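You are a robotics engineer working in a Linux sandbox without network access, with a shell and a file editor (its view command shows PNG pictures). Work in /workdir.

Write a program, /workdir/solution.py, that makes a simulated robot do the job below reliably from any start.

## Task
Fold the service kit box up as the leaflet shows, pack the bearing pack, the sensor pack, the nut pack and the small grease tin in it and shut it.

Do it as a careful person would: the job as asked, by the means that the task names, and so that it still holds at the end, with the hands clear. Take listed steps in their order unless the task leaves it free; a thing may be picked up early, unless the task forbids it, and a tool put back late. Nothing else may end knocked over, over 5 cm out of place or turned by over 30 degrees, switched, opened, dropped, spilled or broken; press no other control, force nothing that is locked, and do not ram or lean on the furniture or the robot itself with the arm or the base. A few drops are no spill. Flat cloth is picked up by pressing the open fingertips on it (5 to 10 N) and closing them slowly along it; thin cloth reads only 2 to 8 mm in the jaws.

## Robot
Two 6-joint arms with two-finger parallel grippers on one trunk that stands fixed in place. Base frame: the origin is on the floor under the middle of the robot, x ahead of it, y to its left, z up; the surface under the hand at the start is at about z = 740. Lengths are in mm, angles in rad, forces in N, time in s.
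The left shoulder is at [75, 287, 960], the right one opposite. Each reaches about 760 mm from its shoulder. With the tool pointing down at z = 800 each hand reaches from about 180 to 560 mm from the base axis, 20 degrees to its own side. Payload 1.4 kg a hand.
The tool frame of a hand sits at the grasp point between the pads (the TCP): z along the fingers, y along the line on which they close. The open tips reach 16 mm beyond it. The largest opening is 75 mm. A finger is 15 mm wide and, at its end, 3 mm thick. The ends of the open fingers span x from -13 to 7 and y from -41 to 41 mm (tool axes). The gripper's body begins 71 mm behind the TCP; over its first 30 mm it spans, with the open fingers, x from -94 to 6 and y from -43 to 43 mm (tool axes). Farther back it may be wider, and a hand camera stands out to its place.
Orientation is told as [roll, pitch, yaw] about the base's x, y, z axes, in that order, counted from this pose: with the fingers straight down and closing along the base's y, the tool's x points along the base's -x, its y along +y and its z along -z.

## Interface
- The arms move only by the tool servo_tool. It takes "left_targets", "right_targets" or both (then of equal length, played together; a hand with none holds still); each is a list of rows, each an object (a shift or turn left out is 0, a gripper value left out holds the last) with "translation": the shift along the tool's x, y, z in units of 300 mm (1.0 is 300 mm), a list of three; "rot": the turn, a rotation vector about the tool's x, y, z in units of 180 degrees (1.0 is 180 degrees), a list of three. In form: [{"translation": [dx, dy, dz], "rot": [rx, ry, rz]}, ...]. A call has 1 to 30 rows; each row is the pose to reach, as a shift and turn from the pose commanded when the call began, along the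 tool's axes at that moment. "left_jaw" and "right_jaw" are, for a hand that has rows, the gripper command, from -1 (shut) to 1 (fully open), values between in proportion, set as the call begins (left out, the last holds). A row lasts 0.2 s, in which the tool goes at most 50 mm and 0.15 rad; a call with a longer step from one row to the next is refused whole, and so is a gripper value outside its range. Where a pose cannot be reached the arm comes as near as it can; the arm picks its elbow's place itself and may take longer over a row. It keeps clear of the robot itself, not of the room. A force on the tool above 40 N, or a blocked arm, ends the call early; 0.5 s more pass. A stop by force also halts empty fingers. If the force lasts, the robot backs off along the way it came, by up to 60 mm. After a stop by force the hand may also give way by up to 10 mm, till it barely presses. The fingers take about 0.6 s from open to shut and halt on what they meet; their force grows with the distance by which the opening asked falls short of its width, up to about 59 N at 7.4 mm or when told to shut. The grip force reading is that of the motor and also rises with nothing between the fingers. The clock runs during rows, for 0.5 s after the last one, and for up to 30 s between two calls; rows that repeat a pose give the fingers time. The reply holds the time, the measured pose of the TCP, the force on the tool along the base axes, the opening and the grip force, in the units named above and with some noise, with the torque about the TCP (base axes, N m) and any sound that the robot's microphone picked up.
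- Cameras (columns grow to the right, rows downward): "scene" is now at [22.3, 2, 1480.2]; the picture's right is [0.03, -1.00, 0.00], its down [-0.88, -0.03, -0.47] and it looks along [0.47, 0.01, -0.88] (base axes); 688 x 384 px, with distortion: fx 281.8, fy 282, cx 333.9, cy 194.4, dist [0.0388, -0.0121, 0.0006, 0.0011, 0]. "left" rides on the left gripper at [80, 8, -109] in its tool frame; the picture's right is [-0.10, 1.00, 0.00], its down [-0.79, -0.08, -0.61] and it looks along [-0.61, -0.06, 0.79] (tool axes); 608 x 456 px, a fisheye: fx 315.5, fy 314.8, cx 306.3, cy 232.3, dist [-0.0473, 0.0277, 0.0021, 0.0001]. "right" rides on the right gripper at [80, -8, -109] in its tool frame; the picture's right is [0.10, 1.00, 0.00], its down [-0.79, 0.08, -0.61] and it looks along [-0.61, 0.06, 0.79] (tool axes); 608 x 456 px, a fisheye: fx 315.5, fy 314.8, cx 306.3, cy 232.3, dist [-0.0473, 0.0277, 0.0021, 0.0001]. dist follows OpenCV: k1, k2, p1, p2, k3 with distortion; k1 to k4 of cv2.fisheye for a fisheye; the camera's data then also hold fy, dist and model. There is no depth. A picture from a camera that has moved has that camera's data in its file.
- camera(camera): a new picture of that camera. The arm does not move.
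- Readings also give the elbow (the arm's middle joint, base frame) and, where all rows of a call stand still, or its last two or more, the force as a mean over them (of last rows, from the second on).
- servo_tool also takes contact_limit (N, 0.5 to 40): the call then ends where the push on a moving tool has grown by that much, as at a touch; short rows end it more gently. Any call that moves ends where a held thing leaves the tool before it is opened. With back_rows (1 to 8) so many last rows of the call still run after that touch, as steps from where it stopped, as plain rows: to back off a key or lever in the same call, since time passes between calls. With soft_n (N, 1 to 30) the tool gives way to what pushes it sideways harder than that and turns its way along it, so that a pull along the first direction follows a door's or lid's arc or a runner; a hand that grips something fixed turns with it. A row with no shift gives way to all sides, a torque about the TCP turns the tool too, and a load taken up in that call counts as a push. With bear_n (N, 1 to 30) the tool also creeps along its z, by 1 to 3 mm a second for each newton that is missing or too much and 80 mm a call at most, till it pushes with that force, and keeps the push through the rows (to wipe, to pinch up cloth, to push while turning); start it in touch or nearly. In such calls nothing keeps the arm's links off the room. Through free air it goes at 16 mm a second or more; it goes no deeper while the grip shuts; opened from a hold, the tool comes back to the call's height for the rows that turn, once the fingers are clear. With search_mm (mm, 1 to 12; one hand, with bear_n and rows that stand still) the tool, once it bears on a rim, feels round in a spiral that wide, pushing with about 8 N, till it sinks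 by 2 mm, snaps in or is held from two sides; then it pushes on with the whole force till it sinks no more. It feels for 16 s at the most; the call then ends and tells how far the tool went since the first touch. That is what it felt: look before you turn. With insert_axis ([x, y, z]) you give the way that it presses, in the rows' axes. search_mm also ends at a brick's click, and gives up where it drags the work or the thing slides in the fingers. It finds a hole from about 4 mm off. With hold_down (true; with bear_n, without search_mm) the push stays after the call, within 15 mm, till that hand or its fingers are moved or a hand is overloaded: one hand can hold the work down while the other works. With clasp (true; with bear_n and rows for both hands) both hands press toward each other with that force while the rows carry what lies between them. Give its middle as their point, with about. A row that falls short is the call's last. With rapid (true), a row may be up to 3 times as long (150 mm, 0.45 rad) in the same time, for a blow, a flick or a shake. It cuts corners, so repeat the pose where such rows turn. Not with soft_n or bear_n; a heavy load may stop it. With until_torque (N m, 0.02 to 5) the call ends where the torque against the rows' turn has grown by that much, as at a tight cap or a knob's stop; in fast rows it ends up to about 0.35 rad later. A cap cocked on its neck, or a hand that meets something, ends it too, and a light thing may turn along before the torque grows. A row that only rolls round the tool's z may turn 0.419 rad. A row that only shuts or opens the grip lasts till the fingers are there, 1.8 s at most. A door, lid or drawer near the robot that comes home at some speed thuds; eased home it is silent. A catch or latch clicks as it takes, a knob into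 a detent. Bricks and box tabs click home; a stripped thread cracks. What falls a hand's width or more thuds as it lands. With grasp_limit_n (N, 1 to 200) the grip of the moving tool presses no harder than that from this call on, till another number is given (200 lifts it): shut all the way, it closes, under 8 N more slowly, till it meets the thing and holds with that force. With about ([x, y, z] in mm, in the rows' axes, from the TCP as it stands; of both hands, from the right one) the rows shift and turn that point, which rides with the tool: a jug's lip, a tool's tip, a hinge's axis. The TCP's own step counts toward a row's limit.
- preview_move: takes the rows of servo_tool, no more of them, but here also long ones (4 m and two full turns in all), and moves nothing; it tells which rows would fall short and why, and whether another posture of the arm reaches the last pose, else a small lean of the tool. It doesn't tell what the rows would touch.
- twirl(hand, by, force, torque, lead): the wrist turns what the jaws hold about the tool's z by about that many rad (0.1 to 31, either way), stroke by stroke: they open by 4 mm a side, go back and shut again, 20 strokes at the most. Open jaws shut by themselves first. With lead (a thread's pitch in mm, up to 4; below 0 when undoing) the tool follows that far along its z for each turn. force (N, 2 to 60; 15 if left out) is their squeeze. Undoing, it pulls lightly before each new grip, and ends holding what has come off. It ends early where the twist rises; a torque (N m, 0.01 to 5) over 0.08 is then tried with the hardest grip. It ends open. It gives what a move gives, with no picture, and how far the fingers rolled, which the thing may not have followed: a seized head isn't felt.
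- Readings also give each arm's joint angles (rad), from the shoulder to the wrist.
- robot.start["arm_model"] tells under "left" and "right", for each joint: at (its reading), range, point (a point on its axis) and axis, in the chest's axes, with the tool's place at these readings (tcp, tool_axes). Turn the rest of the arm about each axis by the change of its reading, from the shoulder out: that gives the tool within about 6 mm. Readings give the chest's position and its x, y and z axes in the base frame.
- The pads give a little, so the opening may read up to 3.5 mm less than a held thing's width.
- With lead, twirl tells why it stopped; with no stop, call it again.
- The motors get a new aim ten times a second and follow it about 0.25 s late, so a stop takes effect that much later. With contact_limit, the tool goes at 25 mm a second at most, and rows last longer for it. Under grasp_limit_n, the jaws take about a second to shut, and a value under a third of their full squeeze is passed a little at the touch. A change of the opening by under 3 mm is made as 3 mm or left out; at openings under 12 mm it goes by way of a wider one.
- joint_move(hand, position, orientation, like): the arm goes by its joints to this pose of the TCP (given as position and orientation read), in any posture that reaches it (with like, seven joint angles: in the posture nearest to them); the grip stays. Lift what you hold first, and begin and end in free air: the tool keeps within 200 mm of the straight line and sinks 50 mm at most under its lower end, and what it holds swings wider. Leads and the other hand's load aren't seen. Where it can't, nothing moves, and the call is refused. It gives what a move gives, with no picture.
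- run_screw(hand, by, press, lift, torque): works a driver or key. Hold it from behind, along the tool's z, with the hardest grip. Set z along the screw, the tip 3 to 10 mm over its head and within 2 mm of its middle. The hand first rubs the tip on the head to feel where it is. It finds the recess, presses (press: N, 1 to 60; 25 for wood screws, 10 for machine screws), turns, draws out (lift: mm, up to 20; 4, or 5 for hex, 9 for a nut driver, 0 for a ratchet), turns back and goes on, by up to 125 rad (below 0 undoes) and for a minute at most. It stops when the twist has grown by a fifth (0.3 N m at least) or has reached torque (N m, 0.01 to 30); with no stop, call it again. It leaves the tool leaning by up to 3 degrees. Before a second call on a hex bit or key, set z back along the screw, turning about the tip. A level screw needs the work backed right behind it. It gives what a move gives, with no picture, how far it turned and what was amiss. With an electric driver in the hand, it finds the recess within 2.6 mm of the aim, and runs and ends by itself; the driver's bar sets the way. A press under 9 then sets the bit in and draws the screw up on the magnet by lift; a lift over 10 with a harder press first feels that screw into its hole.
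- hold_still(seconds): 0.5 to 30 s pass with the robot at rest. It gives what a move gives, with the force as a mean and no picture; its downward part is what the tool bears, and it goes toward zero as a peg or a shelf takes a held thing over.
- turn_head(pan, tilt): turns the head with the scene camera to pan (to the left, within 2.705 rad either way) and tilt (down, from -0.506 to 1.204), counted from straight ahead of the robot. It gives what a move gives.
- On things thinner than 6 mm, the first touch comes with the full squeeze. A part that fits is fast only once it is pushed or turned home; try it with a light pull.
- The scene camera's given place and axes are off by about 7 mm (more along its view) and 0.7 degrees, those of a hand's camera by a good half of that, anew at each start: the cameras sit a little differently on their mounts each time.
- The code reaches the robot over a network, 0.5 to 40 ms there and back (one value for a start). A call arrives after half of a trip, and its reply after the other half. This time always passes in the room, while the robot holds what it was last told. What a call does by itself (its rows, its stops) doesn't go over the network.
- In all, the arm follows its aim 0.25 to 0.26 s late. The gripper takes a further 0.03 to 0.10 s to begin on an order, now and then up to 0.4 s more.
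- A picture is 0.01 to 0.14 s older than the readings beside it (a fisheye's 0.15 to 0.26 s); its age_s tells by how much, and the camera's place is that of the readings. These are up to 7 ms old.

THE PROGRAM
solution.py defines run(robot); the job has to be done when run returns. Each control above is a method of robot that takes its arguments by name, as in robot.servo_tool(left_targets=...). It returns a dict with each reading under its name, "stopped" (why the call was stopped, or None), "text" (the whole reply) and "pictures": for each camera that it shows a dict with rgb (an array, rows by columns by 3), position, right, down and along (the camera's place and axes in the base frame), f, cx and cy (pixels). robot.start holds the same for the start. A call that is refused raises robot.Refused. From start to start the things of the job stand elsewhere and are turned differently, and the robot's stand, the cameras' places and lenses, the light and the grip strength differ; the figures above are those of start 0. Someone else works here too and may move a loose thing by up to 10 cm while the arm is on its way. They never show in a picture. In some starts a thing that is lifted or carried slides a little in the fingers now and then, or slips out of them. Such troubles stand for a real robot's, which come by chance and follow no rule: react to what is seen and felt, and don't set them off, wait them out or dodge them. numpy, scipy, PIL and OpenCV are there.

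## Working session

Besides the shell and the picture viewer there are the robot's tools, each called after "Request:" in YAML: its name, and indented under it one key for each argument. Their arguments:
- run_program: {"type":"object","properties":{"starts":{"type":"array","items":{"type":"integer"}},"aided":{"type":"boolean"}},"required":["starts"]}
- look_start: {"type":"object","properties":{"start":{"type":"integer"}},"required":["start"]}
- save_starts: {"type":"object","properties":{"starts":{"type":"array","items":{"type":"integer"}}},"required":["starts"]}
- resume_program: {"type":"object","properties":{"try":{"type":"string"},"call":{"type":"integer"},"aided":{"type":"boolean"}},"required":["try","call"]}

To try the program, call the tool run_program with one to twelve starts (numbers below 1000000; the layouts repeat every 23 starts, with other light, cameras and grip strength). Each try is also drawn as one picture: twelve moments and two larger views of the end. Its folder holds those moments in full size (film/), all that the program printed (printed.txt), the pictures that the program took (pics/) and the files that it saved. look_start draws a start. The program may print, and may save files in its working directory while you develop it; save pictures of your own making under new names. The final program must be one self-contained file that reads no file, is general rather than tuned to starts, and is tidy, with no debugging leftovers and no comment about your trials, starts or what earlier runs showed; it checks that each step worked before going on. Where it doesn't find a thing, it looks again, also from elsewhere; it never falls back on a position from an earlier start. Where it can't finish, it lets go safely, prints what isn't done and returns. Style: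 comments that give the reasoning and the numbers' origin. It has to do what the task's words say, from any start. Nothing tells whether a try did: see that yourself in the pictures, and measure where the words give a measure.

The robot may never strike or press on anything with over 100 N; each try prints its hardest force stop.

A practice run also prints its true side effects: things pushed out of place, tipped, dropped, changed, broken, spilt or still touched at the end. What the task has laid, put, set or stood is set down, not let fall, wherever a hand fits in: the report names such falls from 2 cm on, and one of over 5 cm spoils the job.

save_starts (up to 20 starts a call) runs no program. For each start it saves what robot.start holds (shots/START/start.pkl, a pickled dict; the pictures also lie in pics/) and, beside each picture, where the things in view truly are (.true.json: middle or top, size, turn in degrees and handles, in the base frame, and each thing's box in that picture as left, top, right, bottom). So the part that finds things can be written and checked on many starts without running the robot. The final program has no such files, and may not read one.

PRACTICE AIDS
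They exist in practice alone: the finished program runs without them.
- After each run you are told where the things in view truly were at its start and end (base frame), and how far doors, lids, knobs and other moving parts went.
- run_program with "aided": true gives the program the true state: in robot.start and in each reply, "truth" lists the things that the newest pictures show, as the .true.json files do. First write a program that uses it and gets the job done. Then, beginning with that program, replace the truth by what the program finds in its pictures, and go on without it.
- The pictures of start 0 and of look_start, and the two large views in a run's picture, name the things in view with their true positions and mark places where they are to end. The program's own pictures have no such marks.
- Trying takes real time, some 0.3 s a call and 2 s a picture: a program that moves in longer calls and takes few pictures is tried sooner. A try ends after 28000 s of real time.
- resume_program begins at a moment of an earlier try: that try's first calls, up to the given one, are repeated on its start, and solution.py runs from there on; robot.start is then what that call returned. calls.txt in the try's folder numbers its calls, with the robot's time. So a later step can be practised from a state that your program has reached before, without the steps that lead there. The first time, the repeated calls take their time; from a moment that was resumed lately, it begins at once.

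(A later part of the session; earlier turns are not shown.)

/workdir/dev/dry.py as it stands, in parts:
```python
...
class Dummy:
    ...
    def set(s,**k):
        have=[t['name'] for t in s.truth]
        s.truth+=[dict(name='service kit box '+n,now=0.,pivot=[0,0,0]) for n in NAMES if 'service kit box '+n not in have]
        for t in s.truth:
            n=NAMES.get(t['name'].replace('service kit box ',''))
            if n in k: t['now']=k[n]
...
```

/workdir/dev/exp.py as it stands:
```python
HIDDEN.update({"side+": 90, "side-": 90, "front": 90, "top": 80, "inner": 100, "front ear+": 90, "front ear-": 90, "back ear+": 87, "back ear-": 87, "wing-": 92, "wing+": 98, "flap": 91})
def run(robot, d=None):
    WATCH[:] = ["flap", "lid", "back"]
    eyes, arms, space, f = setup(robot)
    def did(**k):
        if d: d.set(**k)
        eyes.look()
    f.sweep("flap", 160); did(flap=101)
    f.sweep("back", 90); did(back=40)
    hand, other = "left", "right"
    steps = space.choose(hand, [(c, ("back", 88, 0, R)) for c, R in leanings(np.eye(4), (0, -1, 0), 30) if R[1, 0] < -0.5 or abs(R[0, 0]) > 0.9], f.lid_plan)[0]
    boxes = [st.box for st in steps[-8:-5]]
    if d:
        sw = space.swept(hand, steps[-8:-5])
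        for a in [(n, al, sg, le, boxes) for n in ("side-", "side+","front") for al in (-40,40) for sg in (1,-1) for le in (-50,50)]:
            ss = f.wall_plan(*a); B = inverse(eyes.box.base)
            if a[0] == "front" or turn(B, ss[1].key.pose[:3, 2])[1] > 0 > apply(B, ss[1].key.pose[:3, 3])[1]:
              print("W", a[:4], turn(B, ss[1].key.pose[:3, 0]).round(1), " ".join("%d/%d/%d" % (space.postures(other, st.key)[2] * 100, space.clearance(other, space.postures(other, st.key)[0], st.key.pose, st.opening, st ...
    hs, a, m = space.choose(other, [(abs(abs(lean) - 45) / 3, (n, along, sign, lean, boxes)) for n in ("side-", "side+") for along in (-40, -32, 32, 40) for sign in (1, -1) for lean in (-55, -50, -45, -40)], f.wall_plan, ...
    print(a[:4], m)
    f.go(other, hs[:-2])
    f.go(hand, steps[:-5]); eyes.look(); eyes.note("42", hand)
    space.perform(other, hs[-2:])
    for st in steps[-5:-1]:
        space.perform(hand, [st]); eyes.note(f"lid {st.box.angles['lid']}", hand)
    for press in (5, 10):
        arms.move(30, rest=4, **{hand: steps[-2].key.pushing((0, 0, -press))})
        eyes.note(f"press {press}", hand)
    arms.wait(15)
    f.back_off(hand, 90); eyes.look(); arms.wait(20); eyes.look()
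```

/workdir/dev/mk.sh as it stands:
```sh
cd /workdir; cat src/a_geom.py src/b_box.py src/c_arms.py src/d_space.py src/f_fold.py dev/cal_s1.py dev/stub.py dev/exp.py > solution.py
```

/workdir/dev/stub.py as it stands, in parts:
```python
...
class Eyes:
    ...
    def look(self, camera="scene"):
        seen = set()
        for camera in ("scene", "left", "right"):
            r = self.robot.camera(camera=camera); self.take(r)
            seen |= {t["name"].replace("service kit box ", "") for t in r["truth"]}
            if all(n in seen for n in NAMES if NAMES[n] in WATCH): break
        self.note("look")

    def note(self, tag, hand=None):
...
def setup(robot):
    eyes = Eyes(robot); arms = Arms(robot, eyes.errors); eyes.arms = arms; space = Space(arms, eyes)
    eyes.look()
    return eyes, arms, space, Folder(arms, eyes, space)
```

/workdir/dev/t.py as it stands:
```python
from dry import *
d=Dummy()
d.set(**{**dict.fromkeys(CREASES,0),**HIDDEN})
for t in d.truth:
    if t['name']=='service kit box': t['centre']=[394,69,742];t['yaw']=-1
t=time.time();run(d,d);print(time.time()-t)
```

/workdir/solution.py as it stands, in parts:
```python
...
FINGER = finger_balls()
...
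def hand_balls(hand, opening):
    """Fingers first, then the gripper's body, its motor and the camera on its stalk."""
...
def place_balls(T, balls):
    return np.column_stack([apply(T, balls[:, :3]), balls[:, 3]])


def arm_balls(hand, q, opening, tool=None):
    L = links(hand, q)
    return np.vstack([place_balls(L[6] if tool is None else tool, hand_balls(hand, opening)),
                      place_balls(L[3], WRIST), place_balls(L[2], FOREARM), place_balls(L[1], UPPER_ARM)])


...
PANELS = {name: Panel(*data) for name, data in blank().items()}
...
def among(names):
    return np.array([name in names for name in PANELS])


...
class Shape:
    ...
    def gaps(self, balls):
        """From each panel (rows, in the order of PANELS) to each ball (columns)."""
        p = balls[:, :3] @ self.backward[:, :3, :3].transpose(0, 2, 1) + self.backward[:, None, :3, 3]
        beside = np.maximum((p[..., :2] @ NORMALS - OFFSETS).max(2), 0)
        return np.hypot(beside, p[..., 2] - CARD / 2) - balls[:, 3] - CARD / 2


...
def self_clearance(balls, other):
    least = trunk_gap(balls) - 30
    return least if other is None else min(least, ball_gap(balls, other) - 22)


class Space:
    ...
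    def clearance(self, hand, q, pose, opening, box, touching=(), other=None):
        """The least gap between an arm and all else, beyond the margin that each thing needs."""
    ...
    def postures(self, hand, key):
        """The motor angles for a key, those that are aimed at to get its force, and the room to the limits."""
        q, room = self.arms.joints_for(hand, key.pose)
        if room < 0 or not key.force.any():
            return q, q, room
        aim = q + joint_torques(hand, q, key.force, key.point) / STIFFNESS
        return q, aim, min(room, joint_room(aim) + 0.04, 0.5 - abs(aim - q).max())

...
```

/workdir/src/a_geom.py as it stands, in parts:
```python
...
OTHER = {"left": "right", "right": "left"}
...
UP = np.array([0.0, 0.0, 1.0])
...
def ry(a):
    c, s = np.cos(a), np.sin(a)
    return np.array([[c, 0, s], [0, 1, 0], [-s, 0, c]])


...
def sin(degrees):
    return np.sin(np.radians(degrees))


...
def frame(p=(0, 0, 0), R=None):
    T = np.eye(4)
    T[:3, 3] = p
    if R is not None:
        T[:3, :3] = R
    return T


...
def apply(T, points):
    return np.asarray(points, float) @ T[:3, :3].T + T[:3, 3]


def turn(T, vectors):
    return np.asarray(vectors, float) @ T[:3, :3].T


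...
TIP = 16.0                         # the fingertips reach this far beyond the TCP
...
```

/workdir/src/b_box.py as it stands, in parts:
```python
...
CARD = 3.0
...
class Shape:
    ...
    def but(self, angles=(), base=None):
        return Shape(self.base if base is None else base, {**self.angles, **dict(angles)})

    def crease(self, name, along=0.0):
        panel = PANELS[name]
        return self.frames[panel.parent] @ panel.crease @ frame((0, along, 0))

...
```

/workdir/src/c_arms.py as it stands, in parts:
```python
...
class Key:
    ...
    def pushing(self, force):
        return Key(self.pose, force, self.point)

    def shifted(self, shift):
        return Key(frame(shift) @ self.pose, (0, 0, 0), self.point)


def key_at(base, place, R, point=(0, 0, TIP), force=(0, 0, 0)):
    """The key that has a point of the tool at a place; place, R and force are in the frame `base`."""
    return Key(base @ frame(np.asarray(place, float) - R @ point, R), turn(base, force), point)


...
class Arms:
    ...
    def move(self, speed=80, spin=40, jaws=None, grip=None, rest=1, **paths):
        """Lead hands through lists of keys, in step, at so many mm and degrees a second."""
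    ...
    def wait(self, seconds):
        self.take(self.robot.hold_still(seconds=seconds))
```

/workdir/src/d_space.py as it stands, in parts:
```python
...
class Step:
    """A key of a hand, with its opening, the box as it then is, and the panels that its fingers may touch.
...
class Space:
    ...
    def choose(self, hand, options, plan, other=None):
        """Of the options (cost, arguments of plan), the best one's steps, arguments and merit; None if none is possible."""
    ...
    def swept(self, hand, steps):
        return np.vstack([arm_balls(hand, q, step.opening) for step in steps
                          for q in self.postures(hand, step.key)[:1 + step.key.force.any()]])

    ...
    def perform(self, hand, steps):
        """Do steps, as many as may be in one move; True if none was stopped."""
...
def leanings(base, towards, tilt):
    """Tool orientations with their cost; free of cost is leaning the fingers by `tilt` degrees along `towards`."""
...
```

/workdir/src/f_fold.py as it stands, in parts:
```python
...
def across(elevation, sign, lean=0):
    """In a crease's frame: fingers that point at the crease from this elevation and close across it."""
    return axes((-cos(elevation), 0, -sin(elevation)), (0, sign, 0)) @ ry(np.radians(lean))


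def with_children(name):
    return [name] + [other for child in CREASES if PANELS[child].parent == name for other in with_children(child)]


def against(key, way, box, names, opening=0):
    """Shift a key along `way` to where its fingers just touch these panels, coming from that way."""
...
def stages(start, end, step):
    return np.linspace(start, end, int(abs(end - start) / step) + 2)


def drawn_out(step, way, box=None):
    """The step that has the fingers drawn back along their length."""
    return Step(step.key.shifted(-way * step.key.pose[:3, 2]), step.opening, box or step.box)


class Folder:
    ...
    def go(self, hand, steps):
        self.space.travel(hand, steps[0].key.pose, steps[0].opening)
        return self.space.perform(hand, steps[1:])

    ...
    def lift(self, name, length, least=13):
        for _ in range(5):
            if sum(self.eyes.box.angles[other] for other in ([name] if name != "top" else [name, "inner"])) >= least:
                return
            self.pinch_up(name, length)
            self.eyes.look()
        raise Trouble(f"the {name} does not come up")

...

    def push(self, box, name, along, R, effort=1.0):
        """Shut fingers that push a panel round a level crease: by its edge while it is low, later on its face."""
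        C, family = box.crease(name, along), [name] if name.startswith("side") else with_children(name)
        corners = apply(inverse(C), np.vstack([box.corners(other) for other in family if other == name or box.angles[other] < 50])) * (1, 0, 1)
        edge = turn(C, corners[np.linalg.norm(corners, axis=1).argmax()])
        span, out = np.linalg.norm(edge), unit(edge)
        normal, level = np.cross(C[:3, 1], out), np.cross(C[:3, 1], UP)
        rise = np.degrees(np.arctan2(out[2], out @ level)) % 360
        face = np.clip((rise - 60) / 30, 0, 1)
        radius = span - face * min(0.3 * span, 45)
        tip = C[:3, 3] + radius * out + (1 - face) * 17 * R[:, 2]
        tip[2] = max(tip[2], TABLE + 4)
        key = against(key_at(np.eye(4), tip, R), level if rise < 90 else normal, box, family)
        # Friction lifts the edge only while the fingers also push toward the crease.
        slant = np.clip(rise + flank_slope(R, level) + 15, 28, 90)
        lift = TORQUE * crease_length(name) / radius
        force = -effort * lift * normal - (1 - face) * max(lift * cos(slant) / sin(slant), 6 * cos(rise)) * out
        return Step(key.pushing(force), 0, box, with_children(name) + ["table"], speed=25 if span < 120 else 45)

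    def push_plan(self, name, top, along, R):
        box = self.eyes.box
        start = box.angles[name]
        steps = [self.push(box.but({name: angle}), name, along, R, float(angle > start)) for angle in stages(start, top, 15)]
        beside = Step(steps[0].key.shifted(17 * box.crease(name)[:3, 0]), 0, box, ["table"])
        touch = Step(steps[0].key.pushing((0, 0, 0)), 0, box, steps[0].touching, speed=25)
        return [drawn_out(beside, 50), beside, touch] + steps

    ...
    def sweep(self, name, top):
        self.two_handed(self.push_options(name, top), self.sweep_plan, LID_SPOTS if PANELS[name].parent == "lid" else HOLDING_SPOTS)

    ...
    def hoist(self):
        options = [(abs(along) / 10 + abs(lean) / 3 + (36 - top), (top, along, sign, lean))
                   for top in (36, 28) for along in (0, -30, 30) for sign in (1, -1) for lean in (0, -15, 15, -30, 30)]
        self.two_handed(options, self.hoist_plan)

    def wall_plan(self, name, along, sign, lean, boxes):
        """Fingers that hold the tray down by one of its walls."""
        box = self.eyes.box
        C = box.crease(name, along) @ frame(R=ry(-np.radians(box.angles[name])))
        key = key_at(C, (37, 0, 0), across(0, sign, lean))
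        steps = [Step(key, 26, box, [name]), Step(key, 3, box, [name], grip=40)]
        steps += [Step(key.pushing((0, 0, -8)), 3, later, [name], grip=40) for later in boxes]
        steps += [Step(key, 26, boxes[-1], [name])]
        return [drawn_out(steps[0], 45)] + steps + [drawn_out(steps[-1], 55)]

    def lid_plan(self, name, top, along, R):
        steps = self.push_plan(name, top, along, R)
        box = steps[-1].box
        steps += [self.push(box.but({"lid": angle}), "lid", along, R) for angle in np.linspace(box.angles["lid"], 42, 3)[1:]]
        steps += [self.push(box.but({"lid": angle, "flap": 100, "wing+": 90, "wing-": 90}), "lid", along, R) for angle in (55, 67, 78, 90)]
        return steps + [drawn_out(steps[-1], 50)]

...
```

Request:
resume_program:
  try: "049_start1"
  call: 238
  aided: true

```text
start 1: the program ran to its end; ended at 979 s after 49 calls; force stops 0; side effects: none; picture: runs/052_start1/film.png
truly, at the start (base frame, mm): service kit box middle [389.0, 69.0, 741.0], turned -3.0 degrees; bearing pack middle [422.0, -259.0, 749.0], turned 171.0 degrees; service kit box inside top [389.0, 71.0, 743.0], turned -3.0 degrees; sensor pack middle [522.0, -142.0, 749.0], turned 13.0 degrees; nut pack middle [259.0, -225.0, 749.0], turned 166.0 degrees; small grease tin middle [281.0, -153.0, 749.0], turned -7.0 degrees; service kit box left side middle [272.0, 75.0, 741.0], turned to 0.0 degrees (shut 90.0, open 0.0); service kit box left front ear middle [267.0, -28.0, 741.0], turned to -0.0 degrees (shut 90.0, open 0.0); service kit box left back ear middle [277.0, 176.0, 741.0], turned to 0.0 degrees (shut 90.0, open 0.0); service kit box front wall middle [384.0, -33.0, 741.0], turned to -0.0 degrees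 (shut 90.0, open 0.0); service kit box wall top middle [383.0, -62.0, 741.0], turned to -0.0 degrees (shut 90.0, open 0.0); service kit box back wall middle [394.0, 171.0, 741.0], turned to -0.0 degrees (shut 90.0, open 0.0); service kit box inner wall middle [382.0, -90.0, 741.0], turned to -0.0 degrees (shut 90.0, open 0.0); service kit box left lid wing middle [292.0, 276.0, 741.0], turned to 0.0 degrees (shut 90.0, open 0.0); service kit box right side middle [506.0, 64.0, 741.0], turned to 0.0 degrees (shut 90.0, open 0.0); service kit box right front ear middle [501.0, -39.0, 741.0], turned to -0.0 degrees (shut 90.0, open 0.0)
truly, at the end (base frame, mm): service kit box middle [395.0, 67.0, 742.0], turned -2.0 degrees; bearing pack middle [422.0, -259.0, 749.0], turned 171.0 degrees; service kit box inside top [395.0, 68.0, 743.0], turned -2.0 degrees; sensor pack middle [522.0, -142.0, 749.0], turned 13.0 degrees; nut pack middle [259.0, -225.0, 749.0], turned 166.0 degrees; small grease tin middle [281.0, -153.0, 749.0], turned -7.0 degrees; service kit box left front ear middle [330.0, -5.0, 768.0], turned to 89.6 degrees (shut 90.0, open 0.0); service kit box wall top middle [393.0, -7.0, 793.0], turned to 79.1 degrees (shut 90.0, open 0.0); service kit box left side middle [303.0, 70.0, 767.0], turned to 88.7 degrees (shut 90.0, open 0.0); service kit box front wall middle [393.0, -10.0, 767.0], turned to 89.5 degrees (shut 90.0, open 0.0); service kit box inner wall middle [393.0, -3.0, 769.0], turned to 99.9 degrees (shut 90.0, open 0.0); service kit box left back ear middle [334.0, 143.0, 768.0], turned to 87.6 degrees (shut 90.0, open 0.0); service kit box right back ear middle [461.0, 139.0, 768.0], turned to 86.9 degrees (shut 90.0, open 0.0);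 service kit box right side middle [487.0, 64.0, 767.0], turned to 88.7 degrees (shut 90.0, open 0.0); service kit box back wall middle [398.0, 169.0, 742.0], turned to -0.0 degrees (shut 90.0, open 0.0); service kit box lid middle [401.0, 266.0, 742.0], turned to 0.0 degrees (shut 90.0, open 0.0)
truly, parts that move: service kit box left side turns from 90 (shut) to 0 (open) degrees: 0 at the start, 0 to 88.8 on the way, 88.7 at the end; service kit box left front ear turns from 90 (shut) to 0 (open) degrees: -0 at the start, -0 to 89.6 on the way, 89.6 at the end; service kit box left back ear turns from 90 (shut) to 0 (open) degrees: 0 at the start, 0 to 87.6 on the way, 87.6 at the end; service kit box front wall turns from 90 (shut) to 0 (open) degrees: -0 at the start, -0 to 89.5 on the way, 89.5 at the end; service kit box wall top turns from 90 (shut) to 0 (open) degrees: -0 at the start, -0 to 79.2 on the way, 79.1 at the end; service kit box back wall turns from 90 (shut) to 0 (open) degrees: -0 at the start, -0.1 to -0 on the way, -0 at the end; service kit box inner wall turns from 90 (shut) to 0 (open) degrees: -0 at the start, -0 to 99.9 on the way, 99.9 at the end; service kit box left lid wing turns from 90 (shut) to 0 (open) degrees: 0 at the start, 0 to 92.5 on the way, 92.4 at the end
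,-1,0| s-=89 s+=89 fe-=90 be-=88 be+=87 fl=91 w-=92 w+=98
holder right (0, 160) [ 0.2  0.4 -0.9] 26 worker ['flap', 160, 0, [0.1, -0.2, -1.0]] 31
held 854s 394,68,-1,0| s-=89 s+=89 fe-=90 be-=88 be+=87 i=100 fl=168 w-=92 w+=98 | l [ -6.7 237.2  10.4] want [  0.  242.9  14. ] rot [-1.4  0.9 -0.4] F [ 0.8 -0.1  3.1] w 0.0 16.6
look 859s 394,68,-1,0| s-=89 s+=89 fe-=90 be-=88 be+=87 i=100 fl=101 w-=92 w+=98
holder right (0, 35) [ 0.2  0.4 -0.9] 27 worker ['back', 90, 0, [0.1, -0.2, -1.0]] 37
held 895s 394,68,-1,0| s-=89 s+=89 fe-=90 fe+=90 be-=88 be+=87 f=90 t=79 i=100 fl=101 w-=92 w+=98 | l [ -1.8  80.2 150.7] want [  0.   83.8 150.2] rot [-1.1 -0.2 -0.6] F [0.6 0.5 0.6] w 0.0 16.8
look 902s 393,68,-1,0| s-=89 s+=89 fe-=90 fe+=90 be-=88 be+=87 f=90 t=79 i=100 fl=101 w-=92 w+=98
('side-', 32, 1, -55) 22.456067187157704
look 929s 395,67,-2,0| s-=89 s+=89 fe-=90 fe+=90 be-=88 be+=87 f=90 t=79 i=100 fl=101 w-=92 w+=98
42 929s 395,67,-2,0| s-=89 s+=89 fe-=90 fe+=90 be-=88 be+=87 f=90 t=79 i=100 fl=101 w-=92 w+=98 | l [ -3.8  19.1 126.5] want [ -2.3  17.4 130.8] rot [ 0.  -0.1 -0.3] F [-0.   0.2  1. ] w 0.0 16.7
lid 55 933s 395,67,-2,0| s-=89 s+=89 fe-=90 fe+=90 be-=88 be+=87 f=90 t=79 i=100 fl=101 w-=92 w+=98 | l [ -4.2   4.3 108.9] want [ -2.    0.7 114. ] rot [ 0.8 -0.1 -0.3] F [-0.   0.7 -0.2] w 0.0 17.2
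lid 67 935s 395,67,-2,0| s-=89 s+=89 fe-=90 fe+=90 be-=88 be+=87 f=90 t=79 i=100 fl=101 w-=92 w+=98 | l [-4.8 -5.8 89. ] want [ -1.8 -10.5  96.1] rot [ 0.9  0.1 -0.3] F [ 0.4  1.2 -0.3] w 0.0 16.7
lid 78 936s 395,67,-2,0| s-=89 s+=89 fe-=90 fe+=90 be-=88 be+=87 f=90 t=79 i=100 fl=101 w-=92 w+=98 | l [ -5.  -10.   71.3] want [ -1.7 -17.1  79. ] rot [1.4 0.4 0.1] F [0.  0.  0.2] w 0.0 16.9
lid 90 937s 395,67,-2,0| s-=89 s+=89 fe-=90 fe+=90 be-=88 be+=87 f=90 t=79 i=100 fl=101 w-=92 w+=98 | l [ -5.9 -12.1  51.2] want [ -1.7 -20.5  59.2] rot [2.1 0.3 0.2] F [-0.4  0.6  0.4] w 0.0 16.5
press 5 939s 395,67,-2,0| s-=89 s+=89 fe-=90 fe+=90 be-=88 be+=87 f=90 t=79 i=100 fl=101 w-=92 w+=98 | l [-9.2 -5.7 39.7] want [ -1.7 -20.5  59.2] rot [4.3 1.2 0.4] F [-0.4 -0.3  1.1] w 0.0 16.4
press 10 940s 395,67,-2,0| s-=89 s+=89 fe-=90 fe+=90 be-=88 be+=87 f=90 t=79 i=100 fl=101 w-=92 w+=98 | l [-16.6   7.2  21.9] want [ -1.7 -20.5  59.2] rot [8.4 2.4 0.3] F [-1.8 -0.8  0.2] w 0.0 16.4
look 958s 395,67,-2,0| s-=89 s+=89 fe-=90 fe+=90 be-=88 be+=87 f=90 t=79 i=100 fl=101 w-=92 w+=98
look 979s 395,67,-2,0| s-=89 s+=89 fe-=90 fe+=90 be-=88 be+=87 f=90 t=79 i=100 fl=101 w-=92 w+=98
```

```bash
cd /workdir; grep camera runs/052_start1/calls.txt | tail -8|head -4; python3 - <<'E'
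s=open('dev/exp.py').read()
s=s.replace('''    f.sweep("flap", 160); did(flap=101)
''','''    f.hoist(); did(back=11)
''').replace('"flap": 91','"flap": 101')
i=s.index("    if d:\n        sw");j=s.index("    hs, a, m =")
s=s[:i]+s[j:]
open('dev/exp.py','w').write(s)
E
sh dev/mk.sh; cd dev; python3 t.py 2>&1 | tail -1
```

```text
260 902.3 s camera
270 928.7 s camera
281 958.5 s camera
282 958.5 s camera
6.921789169311523
```

```bash
cd /workdir; grep camera runs/052_start1/calls.txt | tail -14|tr '\n' ';'
```

```text
217 742.0 s camera;228 781.1 s camera;238 823.7 s camera;239 823.8 s camera;248 859.0 s camera;259 902.3 s camera;260 902.3 s camera;270 928.7 s camera;281 958.5 s camera;282 958.5 s camera;283 958.5 s camera;285 979.0 s camera;286 979.0 s camera;287 979.0 s camera;
```

Request:
resume_program:
  try: "052_start1"
  call: 248
  aided: true

```text
start 1: the program ran to its end; ended at 1007 s after 47 calls; force stops 0; side effects: kit box lid is still touched; picture: runs/053_start1/film.png
truly, at the start (base frame, mm): service kit box middle [389.0, 69.0, 741.0], turned -3.0 degrees; bearing pack middle [422.0, -259.0, 749.0], turned 171.0 degrees; service kit box inside top [389.0, 71.0, 743.0], turned -3.0 degrees; sensor pack middle [522.0, -142.0, 749.0], turned 13.0 degrees; nut pack middle [259.0, -225.0, 749.0], turned 166.0 degrees; small grease tin middle [281.0, -153.0, 749.0], turned -7.0 degrees; service kit box left side middle [272.0, 75.0, 741.0], turned to 0.0 degrees (shut 90.0, open 0.0); service kit box left front ear middle [267.0, -28.0, 741.0], turned to -0.0 degrees (shut 90.0, open 0.0); service kit box left back ear middle [277.0, 176.0, 741.0], turned to 0.0 degrees (shut 90.0, open 0.0); service kit box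 front wall middle [384.0, -33.0, 741.0], turned to -0.0 degrees (shut 90.0, open 0.0); service kit box wall top middle [383.0, -62.0, 741.0], turned to -0.0 degrees (shut 90.0, open 0.0); service kit box back wall middle [394.0, 171.0, 741.0], turned to -0.0 degrees (shut 90.0, open 0.0); service kit box inner wall middle [382.0, -90.0, 741.0], turned to -0.0 degrees (shut 90.0, open 0.0); service kit box left lid wing middle [292.0, 276.0, 741.0], turned to 0.0 degrees (shut 90.0, open 0.0); service kit box right side middle [506.0, 64.0, 741.0], turned to 0.0 degrees (shut 90.0, open 0.0); service kit box right front ear middle [501.0, -39.0, 741.0], turned to -0.0 degrees (shut 90.0, open 0.0)
truly, at the end (base frame, mm): service kit box middle [395.0, 66.0, 742.0], turned -1.0 degrees; bearing pack middle [422.0, -259.0, 749.0], turned 171.0 degrees; service kit box inside top [395.0, 68.0, 743.0], turned -1.0 degrees; sensor pack middle [522.0, -142.0, 749.0], turned 13.0 degrees; nut pack middle [259.0, -225.0, 749.0], turned 166.0 degrees; small grease tin middle [281.0, -153.0, 749.0], turned -7.0 degrees; service kit box lid flap middle [395.0, 51.0, 883.0], turned to 100.5 degrees (shut 90.0, open 0.0); service kit box lid middle [396.0, 110.0, 845.0], turned to 56.7 degrees (shut 90.0, open 0.0); service kit box left lid wing middle [310.0, 96.0, 835.0], turned to 92.4 degrees (shut 90.0, open 0.0); service kit box wall top middle [393.0, -7.0, 793.0], turned to 79.1 degrees (shut 90.0, open 0.0); service kit box left side middle [303.0, 68.0, 767.0], turned to 89.5 degrees (shut 90.0, open 0.0); service kit box front wall middle [393.0, -11.0, 767.0], turned to 89.6 degrees (shut 90.0, open 0.0); service kit box inner wall middle [393.0, -4.0, 769.0],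 turned to 100.0 degrees (shut 90.0, open 0.0); service kit box right lid wing middle [480.0, 92.0, 835.0], turned to 97.5 degrees (shut 90.0, open 0.0); service kit box left back ear middle [334.0, 141.0, 767.0], turned to 89.2 degrees (shut 90.0, open 0.0); service kit box back wall middle [397.0, 150.0, 766.0], turned to 73.7 degrees (shut 90.0, open 0.0)
truly, parts that move: service kit box left side turns from 90 (shut) to 0 (open) degrees: 0 at the start, 0 to 89.6 on the way, 89.5 at the end; service kit box left front ear turns from 90 (shut) to 0 (open) degrees: -0 at the start, -0 to -0 on the way, -0 at the end; service kit box left back ear turns from 90 (shut) to 0 (open) degrees: 0 at the start, 0 to 90.1 on the way, 89.2 at the end; service kit box front wall turns from 90 (shut) to 0 (open) degrees: -0 at the start, -0 to 89.6 on the way, 89.6 at the end; service kit box wall top turns from 90 (shut) to 0 (open) degrees: -0 at the start, -0 to 79.2 on the way, 79.1 at the end; service kit box back wall turns from 90 (shut) to 0 (open) degrees: -0 at the start, -0 to 90.5 on the way, 73.7 at the end; service kit box inner wall turns from 90 (shut) to 0 (open) degrees: -0 at the start, -0 to 100 on the way, 100 at the end; service kit box left lid wing turns from 90 (shut) to 0 (open) degrees: 0 at the start, 0 to 92.5 on the way, 92.4 at the end
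0 fl=101 w-=92 w+=98
holder right (-50, 35) [ 0.   0.5 -0.9] 27 worker [36, 0, 1, -15] 30
held 885s 394,68,-1,0| s-=89 s+=89 be-=88 be+=87 f=90 t=79 i=100 b=35 l=12 fl=90 w-=92 w+=98 | l [  1.8 203.9 147. ] want [  0. 202. 144.] rot [-0.2 -0.4 -0. ] F [-0.6  1.   0.1] w 2.2 29.4
look 893s 393,68,-1,0| s-=89 s+=89 fe+=90 be-=88 be+=87 f=90 t=79 i=100 b=11 fl=98 w-=92 w+=98
holder right (0, 35) [ 0.2  0.4 -0.9] 33 worker ['back', 90, 0, [0.1, -0.2, -1.0]] 37
held 926s 393,68,-1,0| s-=89 s+=89 fe+=90 be-=89 be+=89 f=90 t=79 i=100 b=84 l=9 fl=98 w-=92 w+=98 | l [  0.1  83.7 153.1] want [  0.1  85.3 150.9] rot [-0.4 -0.2 -0.1] F [-1.3  0.7 -0.7] w 0.0 25.4
look 934s 393,68,-1,0| s-=89 s+=89 fe+=90 be-=89 be+=89 f=90 t=79 i=100 b=40 fl=98 w-=92 w+=98
('side-', 32, 1, -55) 22.456067187157704
look 957s 396,66,-2,0| s-=89 s+=89 fe+=90 be-=90 be+=90 f=90 t=79 i=100 b=90 l=37 fl=98 w-=92 w+=98
42 957s 396,66,-2,0| s-=89 s+=89 fe+=90 be-=90 be+=90 f=90 t=79 i=100 b=90 l=37 fl=98 w-=92 w+=98 | l [ -3.   18.4 134. ] want [ -3.4  18.6 131. ] rot [-0.3 -0.1 -0.1] F [1.1 0.7 0.8] w 0.0 25.5
lid 55 962s 396,66,-2,0| s-=89 s+=89 fe+=90 be-=90 be+=90 f=90 t=79 i=100 b=90 l=50 fl=100 w-=92 w+=98 | l [ -2.8   1.5 117.6] want [ -3.1   2.2 114.8] rot [-0.4 -0.3 -0.2] F [-1.1  0.9  1.1] w 0.0 25.2
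lid 67 963s 396,66,-2,0| s-=89 s+=89 fe+=90 be-=90 be+=90 f=90 t=79 i=100 b=90 l=64 fl=100 w-=92 w+=98 | l [-2.9 -9.9 97.8] want [-2.9 -9.2 97. ] rot [-0.3 -0.3 -0.1] F [-0.2  0.2  1.1] w 0.0 25.6
lid 78 964s 396,66,-2,0| s-=89 s+=89 fe+=90 be-=90 be+=90 f=90 t=79 i=100 b=90 l=74 fl=100 w-=92 w+=98 | l [ -3.  -15.   80.7] want [ -2.8 -16.   79.3] rot [ 0.  -0.6 -0.2] F [-0.4  0.3  1.4] w 0.0 24.3
lid 90 966s 396,66,-2,0| s-=89 s+=89 fe+=90 be-=90 be+=90 f=90 t=79 i=100 b=90 l=86 fl=100 w-=92 w+=98 | l [ -2.4 -17.2  61.5] want [ -2.7 -19.6  59. ] rot [ 0.2 -0.3  0.1] F [-0.2 -0.4  2.1] w 0.0 24.9
press 5 967s 396,66,-2,0| s-=89 s+=89 fe+=90 be-=90 be+=90 f=90 t=79 i=100 b=90 l=90 fl=100 w-=92 w+=98 | l [ -3.9 -13.6  54.6] want [ -2.7 -19.6  59. ] rot [1.2 0.3 0.5] F [0.2 0.  1. ] w 0.0 25.0
press 10 969s 396,66,-2,0| s-=90 s+=89 fe+=90 be-=90 be+=90 f=90 t=79 i=100 b=90 l=93 fl=100 w-=92 w+=98 | l [ -5.5 -11.7  50.1] want [ -2.7 -19.6  59. ] rot [2.1 0.6 0.6] F [ 0.2 -0.9  7.6] w 0.0 25.1
look 987s 395,66,-1,0| s-=90 s+=89 fe+=90 be-=89 be+=90 f=90 t=79 i=100 b=74 l=57 fl=100 w-=92 w+=98
look 1007s 395,66,-1,0| s-=90 s+=89 fe+=90 be-=89 be+=90 f=90 t=79 i=100 b=74 l=57 fl=100 w-=92 w+=98
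```

```bash
cd /workdir; python3 - <<'E'
s=open('src/f_fold.py').read()
s=s.replace("def push(self, box, name, along, R, effort=1.0):","def push(self, box, name, along, R, effort=1.0, finger=0.0):")
s=s.replace("key = against(key_at(np.eye(4), tip, R), level if rise < 90 else normal, box, family)",
            "key = against(key_at(np.eye(4), tip, R, (0, finger, TIP)), level if rise < 90 else normal, box, family, 2 * abs(finger))")
s=s.replace("return Step(key.pushing(force), 0, box, with_children(name)","return Step(key.pushing(force), 2 * abs(finger), box, with_children(name)")
s=s.replace('''    def push_plan(self, name, top, along, R):
        box = self.eyes.box
        start = box.angles[name]
        steps = [self.push(box.but({name: angle}), name, along, R, float(angle > start)) for angle in stages(start, top, 15)]
        beside = Step(steps[0].key.shifted(17 * box.crease(name)[:3, 0]), 0, box, ["table"])
        touch = Step(steps[0].key.pushing((0, 0, 0)), 0, box, steps[0].touching, speed=25)
''','''    def push_plan(self, name, top, along, R, finger=0.0):
        box = self.eyes.box
        start = box.angles[name]
        steps = [self.push(box.but({name: angle}), name, along, R, float(angle > start), finger) for angle in stages(start, top, 15)]
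        beside = Step(steps[0].key.shifted(17 * box.crease(name)[:3, 0]), steps[0].opening, box, ["table"])
        touch = Step(steps[0].key.pushing((0, 0, 0)), steps[0].opening, box, steps[0].touching, speed=25)
''')
i=s.index("    def lid_plan(self")
s=s[:i]+'''    def lid_plan(self, sign, lean):
        """Open fingers: the leading one pushes the lid over, and the other comes down on its hinge and pins the box."""
        box, half = self.eyes.box.but({"back": 90}), 35
        C = box.crease("back")

        def tilted(tilt):
            return C[:3, :3] @ across(90 - tilt, sign, lean)

        def step(angle, tilt, pin=0.0, press=2.5):
            shape = box.but({"lid": angle, "flap": box.angles["flap"] if angle < 70 else 100})
            lid = shape.crease("lid") @ frame(R=ry(-np.radians(angle)))
            share = press / (press + pin)
            point = (-6 * np.sign(lean), sign * half * (1 - 2 * share), TIP)
            key = key_at(np.eye(4), apply(lid, (7 + 2 * half * share, 0, -CARD / 2)), tilted(tilt), point, press * lid[:3, 2] - pin * UP)
            return Step(key, 2 * half, shape, ["lid", "back"], speed=35)

        steps = self.push_plan("back", 90, 0, tilted(32), -sign * half)
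        steps += [self.push(box.but({"lid": max(box.angles["lid"], 15)}), "lid", 0, tilted(32), 1.0, -sign * half)]
        steps += [step(30, 32), step(42, 32)]
        steps += [step(55, 28), step(64, 26), step(64, 26, 12), step(75, 15, 12), step(82, 8, 12), step(90, 0, 6, 5), step(90, 0, 0, 0.1)]
        return steps + [drawn_out(steps[-1], 70)]

    def tuck_plan(self, along, R, high, low):
        """Shut fingers that push the flap in and go down with it to the front wall."""
        start = high.angles["flap"]
        steps = [self.push(high.but({"flap": angle}), "flap", along, R, float(angle > start)) for angle in stages(start, 104, 15)]
        steps += [self.push(low.but({"flap": 104}), "flap", along, R)]
        away = Step(steps[-1].key.shifted(turn(low.base, (0, -22, 6))), 0, low, ["flap"])
        return [drawn_out(steps[0], 60), drawn_out(steps[0], 10)] + steps + [away, drawn_out(away, 50)]

    def shut(self):
        space = self.space
        options = [(abs(lean) / 3, (sign, lean)) for sign in (1, -1) for lean in (0, -12, 12, -24, 24)]
        hand = "left"
        other = OTHER[hand]
        steps, arguments, merit = space.choose(hand, options, self.lid_plan)
        early, late = steps[:-8], steps[-8:]
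        options = [(abs(lean + 50) / 3, (name, along, sign, lean, [step.box for step in early[-2:]])) for name in ("side-", "side+")
                   for along in (-40, -32, -24, 24, 32, 40) for sign in (1, -1) for lean in (-55, -48, -40)]
        holding, a, m = space.choose(other, options, self.wall_plan, space.swept(hand, early[-3:]))
        options = [(cost + abs(along) / 10, (along, R, late[2].box, late[3].box)) for along in (0, -30, 30)
                   for cost, R in leanings(np.eye(4), self.eyes.box.base[:3, 1], 45) if cost < 6]
        tuck, b, n = space.choose(other, options, self.tuck_plan, space.swept(hand, late[2:5]))
        print(arguments, merit, a[:4], m, b[1].round(1).tolist(), n)  # DEV
        self.go(other, holding[:-2])
        self.go(hand, early)
        self.eyes.note("half", hand)  # DEV
        space.perform(other, holding[-2:])
        space.perform(hand, late[:3])
        self.eyes.look(); self.eyes.note("pinned", hand)  # DEV
        self.eyes.box = late[2].box
        self.go(other, tuck[:-3])
        self.eyes.note("tucked", other)  # DEV
        self.arms.move(25, **{hand: late[3].key, other: tuck[-3].key})
        self.eyes.note("in", hand)  # DEV
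        space.perform(hand, late[4:5])
        self.eyes.note("deeper", other)  # DEV
        space.perform(other, tuck[-2:])
        self.eyes.note("free", other)  # DEV
        space.perform(hand, late[5:6])
        self.arms.wait(12)
        self.eyes.note("home", hand)  # DEV
        space.perform(hand, late[6:])
'''
open('src/f_fold.py','w').write(s)
E
cat > dev/exp.py <<'E'
HIDDEN.update({"side+": 90, "side-": 90, "front": 90, "top": 80, "inner": 100, "front ear+": 90, "front ear-": 90, "back ear+": 87, "back ear-": 87, "wing-": 92, "wing+": 98})
def run(robot, d=None):
    WATCH[:] = ["flap", "lid", "back"]
    eyes, arms, space, f = setup(robot)
    def did(**k):
        if d: d.set(**k)
        eyes.look()
    if d: did(flap=20)
    f.lift("flap", 43)
    f.sweep("flap", 112); did(flap=68)
    f.sweep("back", 90); did(back=40)
    if eyes.box.angles["back"] < 25: return
    f.shut(); did(); arms.wait(20); did()
E
sh dev/mk.sh; cd dev; python3 t.py 2>&1 | grep -v "^look" | cut -c1-60,100-220
```

```text
holder right (-40, 160) [ 0.2  0.4 -0.9] 36 worker ['flap', 
held 30s 394,69,-1,0| s-=90 s+=90 fe-=90 fe+=90 be-=87 be+=8 [ -2.8 230.9  31.9] want [  0.  262.5  30.8] rot [-6.   0.7  1. ] F [-0.4 -1.  -0.7] w 0.0 0.1
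holder right (0, 35) [ 0.2  0.4 -0.9] 28 worker ['back', 90,
held 66s 394,69,-1,0| s-=90 s+=90 fe-=90 fe+=90 be-=87 be+=8 [ -1.2  76.1 147.8] want [ -0.   83.6 150.2] rot [-1.2  0.4 -0.2] F [-0.4 -1.  -0.7] w 0.0 0.1
Traceback (most recent call last):
  File "/workdir/dev/t.py", line 6, in <module>
    t=time.time();run(d,d);print(time.time()-t)
                  ~~~^^^^^
  File "<string>", line 1143, in run
  File "<string>", line 1053, in shut
TypeError: cannot unpack non-iterable NoneType object
```

```bash
cd /workdir; sed -n 1053p solution.py | cut -c1-100; cat >> dev/stub.py <<'E'


def why(space, hand, steps, other=None):
    o = []
    for st in steps:
        q, aim, room = space.postures(hand, st.key)
        if room < -0.1: o.append(f"{room * 100:.0f}"); continue
        b = arm_balls(hand, q, st.opening); tool = hand_balls(hand, st.opening); b[:len(tool)] = place_balls(st.key.pose, tool)
        g = st.box.gaps(b); n = 2 * len(FINGER); g[among(st.touching), :n] = 99; g[:, :n] += 6
        c = space.clearance(hand, q, st.key.pose, st.opening, st.box, st.touching, other)
        i, j = np.unravel_index(g.argmin(), g.shape)
        o.append(f"{room * 100:.0f}/{c:.0f}" + ("" if c >= 0 else f"({list(PANELS)[i]},{j - n})" if abs(g.min() - 8 - c) < .1 else "(self)" if abs(self_clearance(b, other) - c) < 3 else "(?)"))
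    return " ".join(o)


_choose = Space.choose
def _loud(self, hand, options, plan, other=None):
    r = _choose(self, hand, options, plan, other)
    if r is None and LOUD:
        ranked = []
        for cost, a in sorted(options, key=lambda o: o[0])[:60]:
            st = plan(*a); ranked.append((-min(min(self.postures(hand, s.key)[2] for s in st), .05), cost, len(ranked), a, st))
        for _, c, _, a, st in sorted(ranked)[:LOUD[0]]:
            print("NO", hand, plan.__name__, [x if np.isscalar(x) else x[:, [0, 2]].T.round(1).tolist() for x in a if np.isscalar(x) or isinstance(x, np.ndarray)], why(self, hand, st, other))
    return r
Space.choose = _loud; LOUD = []
E
sed -i 's/^d=Dummy()/d=Dummy();LOUD[:]=[int(a) for a in sys.argv[1:2]]/' dev/t.py; sh dev/mk.sh; cd dev; python3 t.py 4 2>&1 | grep "^NO" | tail -4
```

```text
        holding, a, m = space.choose(other, options, self.wall_plan, space.swept(hand, early[-3:]))
NO right wall_plan ['side-', -40, 1, -48] 85/15 95/9 95/9 38/-29(wing-,24) 38/-34(wing-,24) 95/-34(wing-,24) 84/-15(flap,18)
NO right wall_plan ['side-', -32, 1, -48] 83/15 92/16 92/16 38/-23(wing-,24) 38/-28(lid,24) 92/-28(lid,24) 81/-16(flap,-2)
NO right wall_plan ['side-', -24, 1, -48] 80/15 89/19 89/19 38/-20(wing-,8) 38/-26(flap,24) 89/-26(flap,24) 78/-14(flap,-2)
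NO right wall_plan ['side-', 24, 1, -48] 66/10 73/10 73/10 38/-13(flap,0) 38/-19(flap,6) 73/-19(flap,6) 65/10
```

```bash
cd /workdir; python3 - <<'E'
s=open('src/f_fold.py').read()
i=s.index("    def wall_plan(self");j=s.index("    def lid_plan(self")
s=s[:i]+'''    def corner_plan(self, along, sign, lean, elevation, boxes):
        """Slightly open fingers astride the front wall's upper edge: one presses on its top, one backs its face."""
        box, half = self.eyes.box, 5
        C, touching = box.crease("front", along), with_children("front")
        key = key_at(C, (2 - 2 * half * sin(elevation), 0, 53), across(elevation, sign, lean), (-6 * np.sign(lean), -sign * half, TIP))
        beside, above = (Step(key.shifted(turn(C, shift)), 2 * half, box, touching, speed=25) for shift in ((10, 0, 4), (0, 0, 3)))
        steps = [Step(key.pushing((0, 0, -12)), 2 * half, later, touching, speed=25) for later in boxes]
        return [drawn_out(beside, 45), beside, above] + steps + [Step(key, 2 * half, boxes[-1], touching), drawn_out(steps[-1], 45)]

'''+s[j:]
s=s.replace('''        early, late = steps[:-8], steps[-8:]
        options = [(abs(lean + 50) / 3, (name, along, sign, lean, [step.box for step in early[-2:]])) for name in ("side-", "side+")
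                   for along in (-40, -32, -24, 24, 32, 40) for sign in (1, -1) for lean in (-55, -48, -40)]
        holding, a, m = space.choose(other, options, self.wall_plan, space.swept(hand, early[-3:]))
''','''        early, late = steps[:-7], steps[-7:]
        options = [(abs(lean) / 2 + abs(along) / 10 + abs(elevation - 42), (along, sign, lean, elevation, [step.box for step in early[-2:]]))
                   for along in (0, -30, 30) for sign in (1, -1) for lean in (0, -15, 15) for elevation in (42, 35)]
        holding, a, m = space.choose(other, options, self.corner_plan, space.swept(hand, early[-3:]))
''')
s=s.replace("late[2].box, late[3].box","late[1].box, late[2].box").replace("space.swept(hand, late[2:5])","space.swept(hand, late[1:4])")
s=s.replace("late[:3]","late[:2]").replace("self.eyes.box = late[2].box","self.eyes.box = late[1].box").replace("hand: late[3].key","hand: late[2].key").replace("late[4:5]","late[3:4]").replace("late[5:6]","late[4:5]").replace("late[6:]","late[5:]")
open('src/f_fold.py','w').write(s)
E
sh dev/mk.sh; cd dev; python3 t.py 4 2>&1 | grep -v "^look" | tail -12 | cut -c1-230
```

```text
NO right sweep_plan ['back', 90, np.float64(66.0), [[-1.0, -0.0, -0.1], [0.1, -0.2, -1.0]]] -287 -275 -259 -259 -252 -235 -218 -197 -168 -134 -96 -134 -168 -197 -218 -239
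holder right (0, 35) [ 0.2  0.4 -0.9] 28 worker ['back', 90, 0, [0.1, -0.2, -1.0]] 36
held 66s 394,69,-1,0| s-=90 s+=90 fe-=90 fe+=90 be-=87 be+=87 f=90 t=80 i=100 fl=68 w-=92 w+=98 | l [ -1.2  76.1 147.8] want [ -0.   83.6 150.2] rot [-1.2  0.4 -0.2] F [-0.4 -1.  -0.7] w 0.0 0.1
(1, -12) 34.56572058460532 (0, -1, 0, 42) 44.8709579217301 [[-1.0, 0.0, 0.0], [0.0, 0.7, 0.7], [0.0, 0.7, -0.7]] 25.900497282274607
half 94s 394,69,-1,0| s-=90 s+=90 fe-=90 fe+=90 be-=87 be+=87 f=90 t=80 i=100 b=40 fl=68 w-=92 w+=98 | l [-1.2 11.9 91.6] want [-0.  14.5 97.6] rot [ 0.5  0.6 -0.1] F [-0.4 -1.  -0.7] w 70.0 0.1
pinned 98s 394,69,-1,0| s-=90 s+=90 fe-=90 fe+=90 be-=87 be+=87 f=90 t=80 i=100 b=40 fl=68 w-=92 w+=98 | l [-29.   79.3  27. ] want [ 0.  60.2 61.9] rot [ 6.1  6.1 -0.1] F [-0.4 -1.  -0.7] w 70.0 0.1
tucked 103s 394,69,-1,0| s-=90 s+=90 fe-=90 fe+=90 be-=87 be+=87 f=90 t=80 i=100 b=40 fl=68 w-=92 w+=98 | r [ -1.  -41.1  92.8] want [ -0.  -60.7  86. ] rot [ 3.  -1.3  1.8] F [ 0.2 -0.8 -0.3] w 0.0 0.1
in 105s 394,69,-1,0| s-=90 s+=90 fe-=90 fe+=90 be-=87 be+=87 f=90 t=80 i=100 b=40 fl=68 w-=92 w+=98 | l [-30.   75.   26.4] want [ 0.  58.7 58.6] rot [ 4.7  6.5 -0.1] F [-0.4 -1.  -0.7] w 70.0 0.1
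deeper 106s 394,69,-1,0| s-=90 s+=90 fe-=90 fe+=90 be-=87 be+=87 f=90 t=80 i=100 b=40 fl=68 w-=92 w+=98 | r [ -2.2 -46.7  69.6] want [  0.  -65.   59.2] rot [ 4.3 -1.3  2.3] F [ 0.2 -0.8 -0.3] w 0.0 0.1
free 108s 394,69,-1,0| s-=90 s+=90 fe-=90 fe+=90 be-=87 be+=87 f=90 t=80 i=100 b=40 fl=68 w-=92 w+=98 | r [   1.8 -123.2  104.4] want [   0.6 -122.3  100.5] rot [ 0.3 -0.4  0.1] F [ 0.2 -0.8 -0.3] w 0.0 0.1
home 121s 394,69,-1,0| s-=90 s+=90 fe-=90 fe+=90 be-=87 be+=87 f=90 t=80 i=100 b=40 fl=68 w-=92 w+=98 | l [-18.6  47.7  28.3] want [ 0.  37.9 53.7] rot [2.7 4.3 0.2] F [-0.4 -1.  -0.7] w 70.0 0.1
12.124079942703247
```

Request:
resume_program:
  try: "048_start1"
  call: 216
  aided: true

```text
start 1: the program ran to its end; ended at 870 s after 35 calls; force stops 0; side effects: none; picture: runs/054_start1/film.png
truly, at the start (base frame, mm): service kit box middle [389.0, 69.0, 741.0], turned -3.0 degrees; bearing pack middle [422.0, -259.0, 749.0], turned 171.0 degrees; service kit box inside top [389.0, 71.0, 743.0], turned -3.0 degrees; sensor pack middle [522.0, -142.0, 749.0], turned 13.0 degrees; nut pack middle [259.0, -225.0, 749.0], turned 166.0 degrees; small grease tin middle [281.0, -153.0, 749.0], turned -7.0 degrees; service kit box left side middle [272.0, 75.0, 741.0], turned to 0.0 degrees (shut 90.0, open 0.0); service kit box left front ear middle [267.0, -28.0, 741.0], turned to -0.0 degrees (shut 90.0, open 0.0); service kit box left back ear middle [277.0, 176.0, 741.0], turned to 0.0 degrees (shut 90.0, open 0.0); service kit box front wall middle [384.0, -33.0, 741.0], turned to -0.0 degrees (shut 90.0, open 0.0); service kit box wall top middle [383.0, -62.0, 741.0], turned to -0.0 degrees (shut 90.0, open 0.0); service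 kit box back wall middle [394.0, 171.0, 741.0], turned to -0.0 degrees (shut 90.0, open 0.0); service kit box inner wall middle [382.0, -90.0, 741.0], turned to -0.0 degrees (shut 90.0, open 0.0); service kit box left lid wing middle [292.0, 276.0, 741.0], turned to 0.0 degrees (shut 90.0, open 0.0); service kit box right side middle [506.0, 64.0, 741.0], turned to 0.0 degrees (shut 90.0, open 0.0); service kit box right front ear middle [501.0, -39.0, 741.0], turned to -0.0 degrees (shut 90.0, open 0.0)
truly, at the end (base frame, mm): service kit box middle [394.0, 65.0, 742.0], turned -1.0 degrees; bearing pack middle [422.0, -259.0, 749.0], turned 171.0 degrees; service kit box inside top [394.0, 67.0, 743.0], turned -1.0 degrees; sensor pack middle [522.0, -142.0, 749.0], turned 13.0 degrees; nut pack middle [259.0, -225.0, 749.0], turned 166.0 degrees; small grease tin middle [281.0, -153.0, 749.0], turned -7.0 degrees; service kit box wall top middle [393.0, -8.0, 793.0], turned to 79.2 degrees (shut 90.0, open 0.0); service kit box inner wall middle [393.0, -5.0, 769.0], turned to 99.9 degrees (shut 90.0, open 0.0); service kit box left side middle [302.0, 66.0, 767.0], turned to 88.7 degrees (shut 90.0, open 0.0); service kit box front wall middle [393.0, -12.0, 767.0], turned to 89.5 degrees (shut 90.0, open 0.0); service kit box left back ear middle [331.0, 140.0, 768.0], turned to 87.6 degrees (shut 90.0, open 0.0); service kit box left front ear middle [330.0, -7.0, 768.0], turned to 89.6 degrees (shut 90.0, open 0.0); service kit box right back ear middle [459.0, 139.0, 768.0], turned to 86.8 degrees (shut 90.0, open 0.0); service kit box right side middle [486.0, 64.0, 767.0], turned to 88.7 degrees (shut 90.0, open 0.0); service kit box back wall middle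 [395.0, 167.0, 741.0], turned to -0.0 degrees (shut 90.0, open 0.0); service kit box lid flap middle [398.0, 334.0, 796.0], turned to 72.0 degrees (shut 90.0, open 0.0)
truly, parts that move: service kit box left side turns from 90 (shut) to 0 (open) degrees: 0 at the start, 0 to 88.8 on the way, 88.7 at the end; service kit box left front ear turns from 90 (shut) to 0 (open) degrees: -0 at the start, -0 to 89.6 on the way, 89.6 at the end; service kit box left back ear turns from 90 (shut) to 0 (open) degrees: 0 at the start, 0 to 87.6 on the way, 87.6 at the end; service kit box front wall turns from 90 (shut) to 0 (open) degrees: -0 at the start, -0 to 89.5 on the way, 89.5 at the end; service kit box wall top turns from 90 (shut) to 0 (open) degrees: -0 at the start, -0 to 79.2 on the way, 79.2 at the end; service kit box back wall turns from 90 (shut) to 0 (open) degrees: -0 at the start, -0 to -0 on the way, -0 at the end; service kit box inner wall turns from 90 (shut) to 0 (open) degrees: -0 at the start, -0 to 99.9 on the way, 99.9 at the end; service kit box left lid wing turns from 90 (shut) to 0 (open) degrees: 0 at the start, 0 to 92.5 on the way, 92.5 at the end
look 742s 394,69,-1,0| s-=89 s+=89 fe-=90 be-=88 be+=87 w-=92 w+=98
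pinch left ['flap', '43', '52.0', '1', '0', '38']
held 777s 394,67,-1,0| s-=89 s+=89 fe-=90 be-=88 be+=87 fl=41 w-=92 w+=98 | l [-51.3 265.    0.3] want [-52.  265.4   1.5] rot [-0.6 -0.4  0.7] F [-0.   1.7 23.6] w 38.6 11.3
look 781s 394,66,-1,0| s-=89 s+=89 fe-=90 be-=88 be+=87 i=100 fl=19 w-=92 w+=98
holder right (-40, 160) [ 0.2  0.4 -0.9] 25 worker ['flap', 112, 0, [-0.1, -0.2, -1.0]] 37
held 818s 394,66,-1,0| s-=89 s+=89 fe-=90 be-=88 be+=87 i=100 fl=122 w-=92 w+=98 | l [ -4.9 245.6  39.2] want [  0.  264.6  31.6] rot [-4.   0.7 -0.3] F [0.7 1.7 1.7] w 0.0 21.1
look 823s 394,66,-1,0| s-=89 s+=89 fe-=90 be-=88 be+=87 i=100 fl=58 w-=92 w+=98
holder right (0, 35) [ 0.2  0.4 -0.9] 28 worker ['back', 90, 0, [0.1, -0.2, -1.0]] 36
held 863s 394,65,-1,0| s-=89 s+=89 fe-=90 fe+=90 be-=88 be+=87 t=79 i=100 l=13 fl=58 w-=92 w+=98 | l [  1.6  75.8 154.6] want [  0.   82.7 150.2] rot [-1.5 -0.5 -0.4] F [-0.2  0.5 -0.2] w 0.0 21.1
look 870s 394,65,-1,0| s-=89 s+=89 fe-=90 fe+=90 be-=88 be+=87 f=90 t=79 i=100 l=13 fl=72 w-=92 w+=98
```

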